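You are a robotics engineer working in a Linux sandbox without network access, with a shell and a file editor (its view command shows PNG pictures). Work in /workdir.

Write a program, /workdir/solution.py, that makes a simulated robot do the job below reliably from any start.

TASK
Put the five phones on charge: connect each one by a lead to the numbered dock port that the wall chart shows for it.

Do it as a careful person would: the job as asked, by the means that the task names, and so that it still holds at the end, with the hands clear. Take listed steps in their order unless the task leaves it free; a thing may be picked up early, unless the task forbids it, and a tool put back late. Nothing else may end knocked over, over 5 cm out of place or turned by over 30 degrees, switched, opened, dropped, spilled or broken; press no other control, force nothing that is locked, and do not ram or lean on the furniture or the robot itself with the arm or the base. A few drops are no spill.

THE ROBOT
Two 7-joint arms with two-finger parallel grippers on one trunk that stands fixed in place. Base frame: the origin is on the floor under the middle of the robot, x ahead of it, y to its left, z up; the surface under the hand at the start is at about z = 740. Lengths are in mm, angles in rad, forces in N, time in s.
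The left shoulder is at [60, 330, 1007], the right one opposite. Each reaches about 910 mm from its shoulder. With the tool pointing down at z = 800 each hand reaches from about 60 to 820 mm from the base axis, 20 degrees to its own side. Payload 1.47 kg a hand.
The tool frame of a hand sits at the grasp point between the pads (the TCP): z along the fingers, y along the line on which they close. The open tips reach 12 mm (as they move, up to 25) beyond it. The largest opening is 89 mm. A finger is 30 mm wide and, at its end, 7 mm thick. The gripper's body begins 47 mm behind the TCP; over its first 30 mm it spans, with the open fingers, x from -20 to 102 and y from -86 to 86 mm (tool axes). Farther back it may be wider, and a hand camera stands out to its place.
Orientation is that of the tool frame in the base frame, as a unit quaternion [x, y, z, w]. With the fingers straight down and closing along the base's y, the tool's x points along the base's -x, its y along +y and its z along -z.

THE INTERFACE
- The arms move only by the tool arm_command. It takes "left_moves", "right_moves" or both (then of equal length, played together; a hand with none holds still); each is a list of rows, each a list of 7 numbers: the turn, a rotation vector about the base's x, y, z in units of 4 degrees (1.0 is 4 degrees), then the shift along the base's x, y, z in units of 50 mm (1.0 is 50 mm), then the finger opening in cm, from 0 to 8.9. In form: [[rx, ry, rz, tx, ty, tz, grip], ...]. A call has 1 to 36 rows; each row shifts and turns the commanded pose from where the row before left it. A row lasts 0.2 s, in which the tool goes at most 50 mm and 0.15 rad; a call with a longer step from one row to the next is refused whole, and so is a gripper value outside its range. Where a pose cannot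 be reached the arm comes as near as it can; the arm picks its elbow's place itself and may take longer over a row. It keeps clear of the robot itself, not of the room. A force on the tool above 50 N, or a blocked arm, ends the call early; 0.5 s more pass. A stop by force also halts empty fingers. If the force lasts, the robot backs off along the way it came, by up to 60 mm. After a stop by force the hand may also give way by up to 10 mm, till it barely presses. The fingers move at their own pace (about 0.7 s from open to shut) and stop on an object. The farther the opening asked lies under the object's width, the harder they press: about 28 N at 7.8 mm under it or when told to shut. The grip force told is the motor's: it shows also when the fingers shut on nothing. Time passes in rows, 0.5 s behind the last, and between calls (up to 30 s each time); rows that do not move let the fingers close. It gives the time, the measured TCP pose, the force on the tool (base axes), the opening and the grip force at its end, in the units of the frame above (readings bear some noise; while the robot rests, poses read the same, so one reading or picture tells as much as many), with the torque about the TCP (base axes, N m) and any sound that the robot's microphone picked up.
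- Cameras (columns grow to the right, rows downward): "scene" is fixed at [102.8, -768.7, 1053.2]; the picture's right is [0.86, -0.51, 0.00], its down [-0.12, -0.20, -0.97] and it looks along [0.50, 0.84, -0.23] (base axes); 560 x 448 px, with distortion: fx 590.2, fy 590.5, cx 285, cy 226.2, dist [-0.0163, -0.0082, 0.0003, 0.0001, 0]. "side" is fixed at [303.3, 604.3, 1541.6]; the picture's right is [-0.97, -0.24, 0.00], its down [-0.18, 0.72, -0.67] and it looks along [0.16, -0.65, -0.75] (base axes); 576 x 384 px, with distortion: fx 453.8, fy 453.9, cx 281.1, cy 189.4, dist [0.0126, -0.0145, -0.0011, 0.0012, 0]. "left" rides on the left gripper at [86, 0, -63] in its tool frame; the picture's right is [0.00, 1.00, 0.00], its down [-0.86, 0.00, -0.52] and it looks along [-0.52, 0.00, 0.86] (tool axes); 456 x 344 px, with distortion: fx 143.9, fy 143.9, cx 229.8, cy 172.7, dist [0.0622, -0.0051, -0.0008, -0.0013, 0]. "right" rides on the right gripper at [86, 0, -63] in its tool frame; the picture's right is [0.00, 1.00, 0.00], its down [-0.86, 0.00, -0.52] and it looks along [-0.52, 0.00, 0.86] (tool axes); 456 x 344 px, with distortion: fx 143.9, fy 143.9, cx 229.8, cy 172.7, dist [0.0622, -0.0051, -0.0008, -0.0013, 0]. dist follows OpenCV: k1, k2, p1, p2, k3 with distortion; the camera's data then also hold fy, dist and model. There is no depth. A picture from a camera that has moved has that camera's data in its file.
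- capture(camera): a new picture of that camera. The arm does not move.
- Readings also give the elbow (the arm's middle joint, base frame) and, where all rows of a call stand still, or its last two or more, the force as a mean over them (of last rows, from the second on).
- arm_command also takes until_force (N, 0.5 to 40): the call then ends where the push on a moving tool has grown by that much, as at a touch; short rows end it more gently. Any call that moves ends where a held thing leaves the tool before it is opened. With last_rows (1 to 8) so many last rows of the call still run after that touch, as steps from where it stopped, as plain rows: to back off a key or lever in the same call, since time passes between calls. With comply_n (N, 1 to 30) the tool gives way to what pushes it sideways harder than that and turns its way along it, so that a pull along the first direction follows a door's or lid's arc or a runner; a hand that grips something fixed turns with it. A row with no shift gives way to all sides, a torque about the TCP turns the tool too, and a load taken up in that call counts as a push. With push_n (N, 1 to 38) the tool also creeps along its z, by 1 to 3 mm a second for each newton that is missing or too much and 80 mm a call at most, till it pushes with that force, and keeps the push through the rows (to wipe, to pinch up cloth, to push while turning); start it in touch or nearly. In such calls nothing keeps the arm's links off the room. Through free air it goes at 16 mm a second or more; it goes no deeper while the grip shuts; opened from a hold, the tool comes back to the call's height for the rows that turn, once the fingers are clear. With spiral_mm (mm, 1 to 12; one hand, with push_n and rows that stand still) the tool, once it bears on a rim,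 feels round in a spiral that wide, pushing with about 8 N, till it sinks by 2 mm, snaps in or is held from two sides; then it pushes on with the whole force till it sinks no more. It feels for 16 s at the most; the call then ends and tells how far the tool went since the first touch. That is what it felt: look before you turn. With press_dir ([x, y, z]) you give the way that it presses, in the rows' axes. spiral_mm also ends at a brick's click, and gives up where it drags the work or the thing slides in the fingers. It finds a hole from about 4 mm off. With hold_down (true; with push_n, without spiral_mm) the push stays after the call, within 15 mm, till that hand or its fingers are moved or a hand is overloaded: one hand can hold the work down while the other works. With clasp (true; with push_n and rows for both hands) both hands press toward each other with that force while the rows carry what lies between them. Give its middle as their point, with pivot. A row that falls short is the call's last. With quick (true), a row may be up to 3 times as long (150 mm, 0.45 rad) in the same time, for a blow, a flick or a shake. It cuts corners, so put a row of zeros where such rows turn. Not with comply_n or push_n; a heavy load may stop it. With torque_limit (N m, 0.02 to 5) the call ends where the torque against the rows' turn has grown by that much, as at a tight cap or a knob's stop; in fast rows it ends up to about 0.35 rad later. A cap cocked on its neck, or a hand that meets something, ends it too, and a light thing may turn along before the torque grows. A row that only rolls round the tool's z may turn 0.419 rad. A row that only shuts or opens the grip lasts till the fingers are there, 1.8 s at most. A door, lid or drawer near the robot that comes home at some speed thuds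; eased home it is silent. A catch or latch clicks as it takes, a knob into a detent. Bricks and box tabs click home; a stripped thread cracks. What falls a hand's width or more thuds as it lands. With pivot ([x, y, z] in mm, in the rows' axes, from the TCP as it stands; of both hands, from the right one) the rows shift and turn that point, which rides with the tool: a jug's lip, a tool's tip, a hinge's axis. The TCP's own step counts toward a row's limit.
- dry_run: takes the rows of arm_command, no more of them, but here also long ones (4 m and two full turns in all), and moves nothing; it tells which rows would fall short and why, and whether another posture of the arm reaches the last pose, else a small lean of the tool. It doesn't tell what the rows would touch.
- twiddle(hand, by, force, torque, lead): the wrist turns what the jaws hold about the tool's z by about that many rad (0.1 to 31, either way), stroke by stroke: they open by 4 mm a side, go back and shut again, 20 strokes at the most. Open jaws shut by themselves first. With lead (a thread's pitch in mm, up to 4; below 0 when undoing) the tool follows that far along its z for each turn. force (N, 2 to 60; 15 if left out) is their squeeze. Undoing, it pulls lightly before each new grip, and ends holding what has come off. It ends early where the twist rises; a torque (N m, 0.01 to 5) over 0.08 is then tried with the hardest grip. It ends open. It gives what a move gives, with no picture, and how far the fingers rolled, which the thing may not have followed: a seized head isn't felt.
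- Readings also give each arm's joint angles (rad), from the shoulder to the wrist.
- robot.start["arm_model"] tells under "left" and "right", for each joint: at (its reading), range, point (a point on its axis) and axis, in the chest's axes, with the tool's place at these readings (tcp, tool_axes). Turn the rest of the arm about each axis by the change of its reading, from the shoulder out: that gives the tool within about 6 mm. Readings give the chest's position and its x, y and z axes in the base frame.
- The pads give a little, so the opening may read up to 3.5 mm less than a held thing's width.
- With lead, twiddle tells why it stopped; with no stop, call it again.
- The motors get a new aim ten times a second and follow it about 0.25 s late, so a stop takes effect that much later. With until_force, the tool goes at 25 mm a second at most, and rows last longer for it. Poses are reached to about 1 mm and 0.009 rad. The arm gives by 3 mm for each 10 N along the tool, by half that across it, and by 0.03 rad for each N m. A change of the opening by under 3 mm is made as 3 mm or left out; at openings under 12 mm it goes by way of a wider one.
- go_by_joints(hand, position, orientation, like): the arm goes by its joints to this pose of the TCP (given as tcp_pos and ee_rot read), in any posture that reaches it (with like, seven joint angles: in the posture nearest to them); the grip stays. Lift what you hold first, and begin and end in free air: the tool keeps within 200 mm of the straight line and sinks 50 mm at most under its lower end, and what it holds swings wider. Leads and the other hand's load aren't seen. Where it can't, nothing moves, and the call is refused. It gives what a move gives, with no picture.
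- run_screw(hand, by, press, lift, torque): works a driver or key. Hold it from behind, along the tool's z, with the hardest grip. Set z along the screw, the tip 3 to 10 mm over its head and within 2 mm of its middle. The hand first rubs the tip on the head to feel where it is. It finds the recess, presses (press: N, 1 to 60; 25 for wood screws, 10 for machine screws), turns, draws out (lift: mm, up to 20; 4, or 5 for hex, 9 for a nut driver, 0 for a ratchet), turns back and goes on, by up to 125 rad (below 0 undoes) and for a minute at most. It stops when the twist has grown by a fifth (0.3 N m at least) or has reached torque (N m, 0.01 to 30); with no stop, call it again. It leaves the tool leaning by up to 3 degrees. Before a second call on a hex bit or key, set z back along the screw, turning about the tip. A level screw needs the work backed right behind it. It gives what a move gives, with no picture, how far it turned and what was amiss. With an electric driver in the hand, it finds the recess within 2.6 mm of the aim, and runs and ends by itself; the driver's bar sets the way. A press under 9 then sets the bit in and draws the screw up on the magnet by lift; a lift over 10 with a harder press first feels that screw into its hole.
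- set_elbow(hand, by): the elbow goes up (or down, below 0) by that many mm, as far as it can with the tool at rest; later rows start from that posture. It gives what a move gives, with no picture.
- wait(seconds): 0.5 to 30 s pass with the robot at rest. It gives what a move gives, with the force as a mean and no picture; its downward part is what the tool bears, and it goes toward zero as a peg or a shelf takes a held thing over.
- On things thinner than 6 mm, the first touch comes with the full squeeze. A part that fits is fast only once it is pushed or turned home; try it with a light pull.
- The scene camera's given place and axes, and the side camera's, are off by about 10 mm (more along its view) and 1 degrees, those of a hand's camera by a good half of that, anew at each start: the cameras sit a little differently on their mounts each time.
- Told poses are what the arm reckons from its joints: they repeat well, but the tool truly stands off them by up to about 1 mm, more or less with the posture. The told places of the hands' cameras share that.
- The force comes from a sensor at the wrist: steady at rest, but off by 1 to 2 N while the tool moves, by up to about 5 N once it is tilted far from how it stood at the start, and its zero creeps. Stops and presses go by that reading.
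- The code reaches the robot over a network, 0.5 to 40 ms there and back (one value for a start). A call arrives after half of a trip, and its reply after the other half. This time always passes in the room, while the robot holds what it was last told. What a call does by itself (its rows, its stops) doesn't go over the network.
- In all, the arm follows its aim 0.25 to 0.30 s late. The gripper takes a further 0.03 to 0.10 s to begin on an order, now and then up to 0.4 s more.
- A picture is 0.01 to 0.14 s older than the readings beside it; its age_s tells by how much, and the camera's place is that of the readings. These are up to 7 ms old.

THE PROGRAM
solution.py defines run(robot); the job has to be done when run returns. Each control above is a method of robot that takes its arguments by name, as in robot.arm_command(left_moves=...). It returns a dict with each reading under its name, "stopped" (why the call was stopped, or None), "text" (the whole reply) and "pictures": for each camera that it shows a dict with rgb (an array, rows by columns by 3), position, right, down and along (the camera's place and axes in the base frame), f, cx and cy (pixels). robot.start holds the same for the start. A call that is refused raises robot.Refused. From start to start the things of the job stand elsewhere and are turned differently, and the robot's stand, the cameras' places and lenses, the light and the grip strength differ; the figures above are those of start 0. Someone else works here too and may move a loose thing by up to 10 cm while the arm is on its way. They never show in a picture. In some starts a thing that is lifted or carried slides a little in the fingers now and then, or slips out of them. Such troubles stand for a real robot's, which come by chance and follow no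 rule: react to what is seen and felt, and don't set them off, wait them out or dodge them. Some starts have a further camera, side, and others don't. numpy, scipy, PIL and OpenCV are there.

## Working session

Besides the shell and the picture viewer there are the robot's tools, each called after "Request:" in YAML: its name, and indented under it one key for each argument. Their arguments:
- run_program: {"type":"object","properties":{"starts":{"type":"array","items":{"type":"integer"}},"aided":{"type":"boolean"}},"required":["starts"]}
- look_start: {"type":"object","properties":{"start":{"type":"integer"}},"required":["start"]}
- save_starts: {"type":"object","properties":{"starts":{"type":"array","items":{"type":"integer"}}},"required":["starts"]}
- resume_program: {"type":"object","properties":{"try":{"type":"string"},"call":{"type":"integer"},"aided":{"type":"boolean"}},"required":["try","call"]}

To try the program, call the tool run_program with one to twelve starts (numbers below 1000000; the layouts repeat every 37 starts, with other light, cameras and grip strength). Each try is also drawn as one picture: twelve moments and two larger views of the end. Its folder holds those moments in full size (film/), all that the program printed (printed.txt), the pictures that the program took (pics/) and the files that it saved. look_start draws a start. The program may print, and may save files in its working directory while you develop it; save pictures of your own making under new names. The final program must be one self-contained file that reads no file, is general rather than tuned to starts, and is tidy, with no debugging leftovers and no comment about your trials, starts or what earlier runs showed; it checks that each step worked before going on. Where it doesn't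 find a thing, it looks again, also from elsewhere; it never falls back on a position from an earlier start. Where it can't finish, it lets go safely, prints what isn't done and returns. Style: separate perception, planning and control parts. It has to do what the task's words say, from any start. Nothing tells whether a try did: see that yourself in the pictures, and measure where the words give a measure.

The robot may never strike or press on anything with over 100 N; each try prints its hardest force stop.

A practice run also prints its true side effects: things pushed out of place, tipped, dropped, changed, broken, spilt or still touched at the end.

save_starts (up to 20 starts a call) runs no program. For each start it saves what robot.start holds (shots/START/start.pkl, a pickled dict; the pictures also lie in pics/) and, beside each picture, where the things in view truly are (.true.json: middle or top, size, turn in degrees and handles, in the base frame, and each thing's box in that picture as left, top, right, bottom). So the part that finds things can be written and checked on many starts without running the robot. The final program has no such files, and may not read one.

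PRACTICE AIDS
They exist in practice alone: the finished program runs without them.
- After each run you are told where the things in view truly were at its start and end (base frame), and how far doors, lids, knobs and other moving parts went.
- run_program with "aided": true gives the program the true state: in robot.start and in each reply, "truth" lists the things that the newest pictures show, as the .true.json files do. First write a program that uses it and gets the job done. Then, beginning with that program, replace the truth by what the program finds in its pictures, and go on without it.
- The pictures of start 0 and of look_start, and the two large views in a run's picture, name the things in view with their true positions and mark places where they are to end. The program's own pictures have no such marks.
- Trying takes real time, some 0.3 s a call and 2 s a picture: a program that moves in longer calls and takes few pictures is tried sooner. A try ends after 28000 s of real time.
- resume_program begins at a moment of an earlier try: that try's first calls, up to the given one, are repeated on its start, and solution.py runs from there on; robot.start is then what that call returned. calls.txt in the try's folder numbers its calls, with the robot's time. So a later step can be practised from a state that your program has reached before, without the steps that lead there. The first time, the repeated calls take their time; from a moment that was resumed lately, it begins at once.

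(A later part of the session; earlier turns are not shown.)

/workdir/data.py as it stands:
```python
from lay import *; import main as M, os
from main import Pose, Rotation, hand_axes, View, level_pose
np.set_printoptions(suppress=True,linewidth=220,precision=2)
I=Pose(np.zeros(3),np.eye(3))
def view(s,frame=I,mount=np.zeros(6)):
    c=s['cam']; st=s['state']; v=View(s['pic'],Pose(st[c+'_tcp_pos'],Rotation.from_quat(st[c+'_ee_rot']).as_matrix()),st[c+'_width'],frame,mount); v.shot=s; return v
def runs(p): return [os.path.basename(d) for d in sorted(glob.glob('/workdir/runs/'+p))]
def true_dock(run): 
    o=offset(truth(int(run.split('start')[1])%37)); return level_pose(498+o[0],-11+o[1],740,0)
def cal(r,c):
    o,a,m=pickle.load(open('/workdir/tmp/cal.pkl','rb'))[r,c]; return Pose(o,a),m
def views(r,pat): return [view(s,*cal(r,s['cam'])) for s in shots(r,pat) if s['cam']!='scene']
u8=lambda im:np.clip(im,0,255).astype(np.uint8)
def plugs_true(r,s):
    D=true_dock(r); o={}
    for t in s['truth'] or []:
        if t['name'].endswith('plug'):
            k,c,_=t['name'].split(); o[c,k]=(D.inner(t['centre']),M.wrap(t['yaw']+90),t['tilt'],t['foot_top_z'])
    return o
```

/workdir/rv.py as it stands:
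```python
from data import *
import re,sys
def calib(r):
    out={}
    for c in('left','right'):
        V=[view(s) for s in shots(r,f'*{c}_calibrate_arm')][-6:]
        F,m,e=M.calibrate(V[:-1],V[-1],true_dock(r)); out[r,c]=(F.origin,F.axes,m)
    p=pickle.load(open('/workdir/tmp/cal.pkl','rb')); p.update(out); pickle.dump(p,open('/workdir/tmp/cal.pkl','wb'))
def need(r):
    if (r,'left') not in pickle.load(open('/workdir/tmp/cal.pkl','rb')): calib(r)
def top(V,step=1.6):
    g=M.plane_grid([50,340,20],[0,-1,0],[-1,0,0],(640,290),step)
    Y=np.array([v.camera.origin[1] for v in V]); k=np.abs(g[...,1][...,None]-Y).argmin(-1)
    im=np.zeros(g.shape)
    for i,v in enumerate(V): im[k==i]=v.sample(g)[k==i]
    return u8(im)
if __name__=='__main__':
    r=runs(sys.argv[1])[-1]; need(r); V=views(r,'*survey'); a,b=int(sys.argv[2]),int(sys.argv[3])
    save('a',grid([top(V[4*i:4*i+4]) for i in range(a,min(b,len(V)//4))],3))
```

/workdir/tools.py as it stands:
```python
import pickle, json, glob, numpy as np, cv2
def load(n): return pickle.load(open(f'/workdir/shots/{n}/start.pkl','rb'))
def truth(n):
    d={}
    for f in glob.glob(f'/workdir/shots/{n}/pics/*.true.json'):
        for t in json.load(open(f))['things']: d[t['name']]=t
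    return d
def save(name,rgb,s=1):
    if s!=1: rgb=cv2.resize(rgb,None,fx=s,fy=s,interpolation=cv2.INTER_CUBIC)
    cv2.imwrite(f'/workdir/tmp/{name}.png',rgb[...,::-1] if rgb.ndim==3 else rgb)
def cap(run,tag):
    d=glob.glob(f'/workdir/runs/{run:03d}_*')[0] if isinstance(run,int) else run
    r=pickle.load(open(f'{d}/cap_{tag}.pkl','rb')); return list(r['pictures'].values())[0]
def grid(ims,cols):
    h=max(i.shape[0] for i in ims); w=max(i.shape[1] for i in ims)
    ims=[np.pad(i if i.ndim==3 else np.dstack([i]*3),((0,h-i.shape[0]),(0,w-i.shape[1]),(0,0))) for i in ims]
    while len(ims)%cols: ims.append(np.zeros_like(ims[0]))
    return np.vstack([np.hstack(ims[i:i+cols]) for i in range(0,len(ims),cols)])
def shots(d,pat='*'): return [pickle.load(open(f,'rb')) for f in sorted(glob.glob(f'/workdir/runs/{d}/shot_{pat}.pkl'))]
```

```bash
cd /workdir; cat > sm.py <<'E'
import sys,glob,re
for d in sorted(glob.glob('/workdir/runs/'+sys.argv[1])):
    print('==',d.split('/')[-1]); out=''
    for l in open(d+'/log.txt'):
        l=l.rstrip()
        if l.startswith('   #'):
            if 'pop' in l or 'passed its limit' in l or 'out of reach' in l or 'left the' in l or 'thud' in l or 'block' in l: out+=' !!'+l.split()[0]+' '+re.sub(r'.* q (\[.*?\]|\S+) ','',l)[:70]
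            continue
        if l.startswith(('dock','cal','chart','HELD')) and '-v' not in sys.argv: continue
        if l.startswith('STATE') and '-s' not in sys.argv:
            w=[x for x in l[6:].split(' | ') if '?' in x]
            if w: out+=' MISSING '+' '.join(w)
            continue
        l=re.sub(r"(\w\w)\w+ lead's (\w)\w+ plug into (phone . from the left|port .)",lambda m:m[1]+m[2].upper() if l.startswith('TASK') else '',l)
        l=re.sub(r'\s+',' ',l).replace('[ ','[').replace(' ]',']').replace('. ',' ').replace('.]',']').replace(' 0]',']').replace('[740.0, 749.0]','').replace('[740.0, 748.0]','').replace('INSPECT True','I').replace('crowding','c').replace('width','w').replace('None','')
        if l.startswith(('TASK','STATE','REAL','Not','Stop','Trace')): print(out); out=l.replace('TASK ','')
        else: out+=' '+l
    print(out)
E
python sm.py '013*' | cut -c1-250
```

```text
== 013_start0

whW [-68 312] I [-76.5 281.2] 5 0.95 err [1 0.1] 0  RELAY [-76.5 281.2] to [-68 312] by True [-81.4 280.8] rest 0.2 w 16.1 c 0
puW [-68 104] I [-79.9 36.2] -21 0.76 err [0.9 0.6] 0  RELAY [-79.9 36.2] to [-68 96] by True [-84.6 38] rest 0.3 w 16.1 c 0
whS  I [-71.9 228.5] -3 0.92 err [0.5 -0.1] 0  GRIP rest 1.0 w 12.4 c 0 SEATED (0, 0) [5.5 1 0.3]
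blW [-68 208] I [-71.7 181.4] -17 0.79 err [0.4 0.1] 0  RELAY [-71.7 181.4] to [-68 208] by True [-76.5 182.9] rest 0.7 w 16.1 c 0
blS  I [-91.2 131.7] -21 0.77 err [0.1 -0.3] 1  GRIP rest 0.8 w 12.4 c 0 SEATED (0, 0) [6.6 0.5 0.3]
puS  I [-98.3 -14.8] -21 0.74 err [-0.5 -0] 0  GRIP rest 0.9 w 12.4 c 0 SEATED (0, 0) [6.9 0.4 0.4]
piW [-68 0] I [-50.9 -64.9] 3 0.86 err [0.2 0.3] 0  RELAY [-50.9 -64.9] to [-68 0] by True [-55.9 -65.2] rest 0.7 w 16.1 c 0
piS  I [-47.4 -119.4] 3 0.86 err [-0.1 0.8] 0  GRIP rest 0.8 w 12.4 c 0 SEATED (0, 0) [6.9 0 0.2]
grW [-68 -104] I [-115.5 -142.2] -1 0.72 err [1 0.5] 0  RELAY [-115.5 -142.2] to [-68 -104] by True [-120.5 -142.1] rest 0.8 w 16.1 c 0
grR  I [-113 -196.4] -1 0.55 err [0.6 0.7] 0  GRIP rest 0.9 w 9.2 c 0 SEATED (0, 0) [14.8 -0.1 0.3]
piW  I [-61.5 2.9] 10 0.88 err [-0.2 0.6] 0  GRIP rest 1.3 w 16.1 c 0 SEATED (0, 0) [7.9 0.3]
grW  I [-60 -99.7] 6 0.82 err [0.5 1] -1  GRIP rest 1.2 w 16.1 c 0 SEATED (0, 0) [8.5 0 0.6]
blW  I [-61.8 211.2] -17 0.77 err [1.3 0.7] 0  GRIP rest 0.3 w 16.1 c 0 SEATED (0, 0) [7.5 0.2 0.7]
puW  I [-59.9 100.6] 0 0.57 err [0.8 0.8] -1  RELAY [-59.9 100.6] to [-88 116] by False [-96.8 100.7] rest 3.3 w 1.2 c 5
puW  I [-85.3 125.4] 19 0.66 err [3.6 0.8] 0  RELAY [-85.3 125.4] to [-98 116] by False [-159.6 93.8] rest 0.9 w 2.1 c 0
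whW  I [-103.2 222.1] 60 0.94 err [1.4 -0.1] 1  GRIP rest 0.9 w 16.1 c 0 SEATED (0, 0) [5.6 0.5 0.6]
puW  I [-92.7 135.9] 19 0.8 err [1.9 0.8] -1  RELAY [-92.7 135.9] to [-88 140] by False [-149.5 113.7] rest 1.1 w 2.3 c 7
puW  I [-83.3 149.9] 14 0.8 err [1.2 0.2] -1  RELAY [-83.3 149.9] to [-88 140] by True [-88.2 148.6] rest 4.0 w 16.1 c 21
puW  I [-84.5 142] 14 0.77 err [2.3 -0.2] 0  RELAY [-84.5 142] to [-88 140] by True [-89.4 140.8] rest 0.4 w 16.1 c 26
puW  I [-83.6 141.4] 16 0.73 err [2.6 0.3] -1  RELAY [-83.6 141.4] to [-88 140] by False [-119.1 131.1] rest 1.1 w 2.8 c 0
puW  I [-84.2 144.1] 11 0.74 err [2.2 0.9] 0  RELAY [-84.2 144.1] to [-88 140] by True [-89.1 143.1] rest 0.6 w 16.1 c 27
puW  I [-84 141.6] 11 0.71 err [2.9 0.3] 0  RELAY [-84 141.6] to [-88 140] by True [-88.9 140.6] rest 4.5 w 16.1 c 26
Not done: .
REAL 712 cpu 15
== 013_start11

whW [-68 312] I [-113.9 281.9] -18 0.9 err [1.3 0.9] 0  RELAY [-113.9 281.9] to [-68 312] by True [-118.7 283.4] rest 0.9 w 16.0 c 0
blW [-68 208] I [-71.4 149.3] 9 0.82 err [0 0.1] -1  RELAY [-71.4 149.3] to [-68 208] by True [-76.3 148.5] rest 1.0 w 16.0 c 0
whS  I [-126.1 228.6] -5 0.87 err [0.7 0.9] 0  GRIP rest 1.0 w 12.4 c 0 SEATED (0, 0) [5.7 0.2 0.1]
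blS  I [-63.1 95.8] 6 0.78 err [0.8 0.5] 0  GRIP rest 1.0 w 12.4 c 0 SEATED (0, 0) [6.3 -0.2 0.3]
puW [-68 104] I [-59 42.2] -8 0.75 err [0.6 0.3] 0  RELAY [-59 42.2] to [-68 104] by True [-64 42.9] rest 0.8 w 16.0 c 0
puS  I [-66.4 -11.5] -8 0.75 err [0.1 -0.1] 0  GRIP rest 0.9 w 12.4 c 0 SEATED (0, 0) [6.8 0.8 -0]
piW [-68 0] I [-67.6 -62.7] 21 0.82 err [0.3] 0  RELAY [-67.6 -62.7] to [-68 0] by True [-72.2 -64.5] rest 0.7 w 16.0 c 0
piS  I [-47.4 -112.4] 9 0.83 err [0.2 0.8] 0  GRIP rest 0.8 w 12.4 c 0 SEATED (0, 0) [7.1 0.3 0.1]
grW [-68 -104] I [-74 -207.9] 13 0.79 err [1.7 -0.1] 0  RELAY [-74 -207.9] to [-68 -104] by True [-78.8 -209] rest 0.5 w 16.0 c 0
grR  INSPECT False [-58.1 -259.5] 12 0.48 err [1.7 -0.5] -19  MISSING grR ?[ -56.3 -259.6    4.5]
piW  I [-64 2.5] 11 0.83 err [0.6 -0.3] 1  GRIP rest 0.3 w 16.0 c 0 SEATED (0, 0) [7 -0.1 0.5] MISSING grR ?[ -56.3 -259.6    4.5]
grW  I [-65.5 -106] 20 0.77 err [0.3 0.3] 0  GRIP rest 0.6 w 16.0 c 0 SEATED (0, 0) [8 0.5 0.2] MISSING grR ?[ -53.3 -260.6    4.5]
blW  I [-63.8 209.7] 8 0.85 err [0.5 0.6] -1  GRIP rest 0.8 w 16.0 c 0 SEATED (0, 0) [7.9 -0 0.7] MISSING grR ?[ -53.3 -260.6    4.5]
puW  I [-62.4 107.3] 8 0.76 err [1.2 0.9] -1  RELAY [-62.4 107.3] to [-58 92] by False [-106.9 100.7] rest 0.9 w 2.7 c 5 MISSING grR ?[ -53.3 -260.6    4.5]
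puW  I [-55.8 95] 2 0.8 err [0.4 0.4] 0  RELAY [-55.8 95] to [-98 112] by False [-104.7 92.5] rest 0.8 w 2.7 c 5 MISSING grR ?[ -53.3 -260.6    4.5]
whW  I [-66.4 313.9] 2 0.91 err [1 0.5] 0  GRIP rest 1.0 w 16.0 c 0 SEATED (0, 0) [7.4 0.1 1.2] MISSING grR ?[ -53.3 -260.6    4.5]
puW  I [-89.3 125.2] 20 0.55 err [1.2 0.8] 0  RELAY [-89.3 125.2] to [-98 104] by False [-123.9 112.2] rest 0.6 w 2.7 c 0 MISSING grR ?[ -53.3 -260.6    4.5]
puW  I [-87.6 115.9] 16 0.62 err [2.6 0.8] 1  RELAY [-87.6 115.9] to [-88 104] by False [-122.9 104.8] rest 0.7 w 2.7 c 0 MISSING grR ?[ -53.3 -260.6    4.5]
puW  I [-79.6 112.4] 11 0.53 err [1.4 0.8] 1  RELAY [-79.6 112.4] to [-98 100] by False [-115.7 104.5] rest 0.8 w 2.7 c 0 MISSING grR ?[ -53.3 -260.6    4.5]
puW  I [-87.3 113.3] 17 0.7 err [2.1 0.4] 1  RELAY [-87.3 113.3] to [-88 104] by False [-122.3 101.4] rest 0.8 w 2.7 c 0 MISSING grR ?[ -53.3 -260.6    4.5]
puW  I [-79.6 112.6] 12 0.58 err [1.4 0.5] 1  RELAY [-79.6 112.6] to [-98 100] by False [-115.6 104.1] rest 0.8 w 2.7 c 0 MISSING grR ?[ -53.3 -260.6    4.5]
puW  I [-89.1 114.5] 19 0.7 err [2.9 -0.1] 0  RELAY [-89.1 114.5] to [-88 104] by False [-123.8 101.8] rest 0.9 w 2.7 c 0
Not done: .
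Not done: .
REAL 627 cpu 15
== 013_start18

whW [-68 312] I [-71 272.9] -21 0.94 err [0.7 0.4] -1  RELAY [-71 272.9] to [-68 312] by True [-75.6 274.7] rest 0.3 w 16.0 c 0
whS  I [-90.4 222.5] -22 0.93 err [1.2 0.1] 0  GRIP rest 0.4 w 12.5 c 0 SEATED (0, 0) [7.3 0 0.4]
blW [-68 208] I [-75.8 137.5] 1 0.85 err [0.4 -0.4] 0  RELAY [-75.8 137.5] to [-68 208] by True [-80.8 137.4] rest 0.6 w 16.0 c 0
blS  INSPECT False [-75 84] 0 0.77 err [0.6 -0.9] 0  MISSING blS ?[-74.4  83.1   3.9]
puW [-68 104] I [-62.9 36.7] 1 0.84 err [0.5 0.3] 0  RELAY [-62.9 36.7] to [-68 116] by True [-67.9 36.7] rest 0.5 w 16.0 c 0 MISSING blS ?[-74.4  83.1   3.9]
puS  INSPECT False [-70.9 114] 7 EDGE 0.32 err [-6.6 -131.1] -9  MISSING blS ?[-74.4  83.1   3.9] puS ?[-61.5 -16.9   3.9]
piW [-68 0] I [-99.2 -79.1] 15 0.87 err [0.6 0.1] -1  RELAY [-99.2 -79.1] to [-68 16] by True [-104 -80.4] rest 0.5 w 16.0 c 0 MISSING blS ?[-74.4  83.1   3.9] puS ?[-61.5 -16.9   3.9]
piS  I [-84.1 -130.8] -11 0.85 err [0.5 -0.1] 1  GRIP rest 0.7 w 12.5 c 0 SEATED (0, 0) [7.4 0.3] MISSING blS ?[-74.4  83.1   3.9] puS ?[-61.5 -16.9   3.9]
grW [-68 -104] I [-87.1 -180.6] 7 0.82 err [1.4 -0.5] 0  RELAY [-87.1 -180.6] to [-68 -104] by True [-92.1 -181.2] rest 0.6 w 16.0 c 0 MISSING blS ?[-74.4  83.1   3.9] puS ?[-61.5 -16.9   3.9]
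grR  I [-77.4 -234.3] -3 0.79 err [2.7 -0.4] 0  GRIP rest 0.6 w 9.0 c 0 SEATED (0, 0) [12.1 0.1 0.1] MISSING blS ?[-74.4  83.1   3.9] puS ?[-61.5 -16.9   3.9]
piW  I [-65.5 18.5] 3 0.86 err [0.1 0.6] 0  GRIP rest 0.5 w 16.0 c 0 SEATED (0, 0) [7.6 -0.1 1] MISSING blS ?[-74.4  83.1   3.9] puS ?[-61.5 -16.9   3.9]
grW  I [-62.5 -100.8] 6 0.83 err [0.9 -0.3] 0  GRIP rest 0.6 w 16.0 c 0 SEATED (0, 0) [7.1 0.1 0.9] MISSING blS ?[-74.4  83.1   3.9] puS ?[-61.5 -16.9   3.9]
blW  INSPECT False [-70 207.7] 8 0.78 err [1.7 -0.9] 0  MISSING blW ?[-68.2 207.1   3.9]
blS  INSPECT False [-75.2 83.4] 0 0.71 err [0.8 -0.3] 0  MISSING blS ?[-74.4  83.1   3.9] blW ?[-68.2 207.1   3.9]
puS  INSPECT False [-71 114.1] 7 EDGE 0.29 err [-6.5 -131.3] -9  MISSING blS ?[-74.4  83.1   3.9] blW ?[-68.2 207.1   3.9] puS ?[-61.5 -16.9   3.9]
puW  I [-68.8 115.7] 9 0.84 err [0.5 0.3] 0  GRIP rest 0.3 w 16.0 c 0 SEATED (0, 0) [8 0.3 0.6] MISSING blS ?[-74.4  83.1   3.9] blW ?[-68.2 207.1   3.9] puS ?[-59.5 -13.9   3.9]
whW  I [-66.6 314.4] -2 0.94 err [1.5 -0.3] 1  GRIP rest 0.4 w 16.0 c 0 SEATED (0, 0) [7.3 0.1 0.8] MISSING blS ?[-74.4  83.1   3.9] blW ?[-68.2 207.1   3.9] puS ?[-59.5 -13.9   3.9]
Not done: .
Not done: .
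Not done: .
REAL 465 cpu 20
== 013_start3

whW [-68 312] I [-119.7 303.5] 24 0.95 err [2 0.3] 0  RELAY [-119.7 303.5] to [-68 312] by True [-124.3 301.5] rest 0.9 w 16.0 c 0
blW [-68 208] I [-95.2 156] -22 0.84 err [1.7 0.2] -1  RELAY [-95.2 156] to [-68 208] by True [-99.8 157.9] rest 0.8 w 16.0 c 0
whS  I [-75.8 260.8] 29 0.95 err [1.7 -0.2] 0  GRIP rest 0.9 w 12.4 c 0 SEATED (0, 0) [5.9 0.4 0.1]
blS  I [-115.8 106.6] -26 0.8 err [1 0.5] 0  GRIP rest 1.2 w 12.4 c 0 SEATED (0, 0) [6.9 0 -0.2]
puW [-68 104] I [-58.6 34] 13 0.74 err [1.7] 0  RELAY [-58.6 34] to [-68 104] by True [-63.5 32.9] rest 0.8 w 16.0 c 0
puS  I [-45.9 -18.3] 5 0.75 err [0.8 0.6] 0  GRIP rest 0.9 w 12.4 c 0 SEATED (0, 0) [7.6 0.1 0.2]
piW [-68 0] I [-63.1 -65.6] 15 0.89 err [0 1] 0  RELAY [-63.1 -65.6] to [-68 0] by True [-67.9 -66.8] rest 0.6 w 16.0 c 0
piS  I [-48.7 -117.1] 6 0.86 err [0.2 0.5] 1  GRIP rest 0.4 w 12.4 c 0 SEATED (0, 0) [7.1 -0.4 0.3]
grW [-68 -104] I [-76.9 -176.1] 19 0.85 err [-0.6 0.8] 0  RELAY [-76.9 -176.1] to [-68 -104] by True [-81.7 -177.7] rest 0.4 w 16.0 c 0
grR  I [-56.2 -225.9] 3 0.81 err [1.3 0.2] 0  GRIP rest 0.5 w 8.8 c 0 SEATED (0, 0) [12.8 -0.2 0.1]
piW  I [-62.8 2] 10 0.89 err [0.9 1.2] 0  GRIP rest 0.5 w 16.0 c 0 SEATED (0, 0) [8.5 0.1 0.2]
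grW  I [-62.3 -101.3] 9 0.83 err [-0.1 0.7] -1  GRIP rest 0.4 w 16.0 c 0 SEATED (0, 0) [9.6 -0.3 0.6]
blW  I [-21.5 193.9] -10 0.8 err [-0.8 -0.8] -2  RELAY [-21.5 193.9] to [-68 208] by False [-57.8 200.7] rest 0.9 w 5.6 c 0
blW  I [-67.8 209.2] -7 0.79 err [0.3 0.2] -1 [740.0, 750.0] GRIP rest 0.9 w 16.0 c 0 SEATED (0, 0) [7.3 0.4 0.7]
puW  I [-63.9 105.6] 12 0.71 err [1.4 0.5] 0  RELAY [-63.9 105.6] to [-88 116] by False [-100.1 97.7] rest 0.9 w 2.8 c 1
puW  I [-81.3 124.9] 15 0.6 err [4.9 0.3] 0  RELAY [-81.3 124.9] to [-88 116] by False [-116.9 114.9] rest 0.8 w 3.2 c 0
puW  I [-77.6 124.9] 12 0.55 err [1 0.4] 0  RELAY [-77.6 124.9] to [-108 108] by False [-113.7 116.7] rest 0.9 w 2.8 c 0
whW  INSPECT False [-69.9 311.5] 16 0.88 err [-123.7 -77.6] 71 
whW  I [-168.1 201.1] 87 0.94 err [1.7 -0.6] 0  GRIP rest 0.9 w 16.0 c 0 SEATED (0, 0) [6.2 0.2 0.7]
puW  I [-96.6 126] 27 0.82 err [1 0.1] 0  GRIP rest 1.1 w 16.0 c 0 SEATED (0, 0) [8.6 0.3 0.3]
REAL 679 cpu 15
```

```bash
cd /workdir; python - <<'E'
from rv import *
ims=[]
for r,idx in(('013_start0',(12,13,15,16)),('013_start3',(12,14,17,18)),('013_start11',(12,13,15,16))):
    need(r); V=views(r,'*inspect')
    for i in idx: ims.append(np.ascontiguousarray(V[i].shot['pic']['rgb'][::-1,::-1][110:344,70:390]))
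save('a',grid(ims,4))
E
cp tmp/a.png tmp/b.png; python t_hold.py 013_start18 2 6; cp tmp/a.png tmp/c.png; python t_hold.py 013_start11 9 10; python - <<'E'
from tools import *
a=cv2.imread('tmp/a.png');c=cv2.imread('tmp/c.png'); cv2.imwrite('tmp/a.png',np.vstack([c,a]))
E
```

```text
('black', 'wide') [-75.77 137.47   0.  ] [-76. 137.   4.] 0.85 True 0 29 0.31
('purple', 'wide') [-62.96  36.81   0.  ] [-63.  37.   4.] 0.83 True 0 28 0.31
('purple', 'slim') [-70.46 113.53   0.  ] [-62. -17.   4.] 0.31 False 112 27 0.33
```

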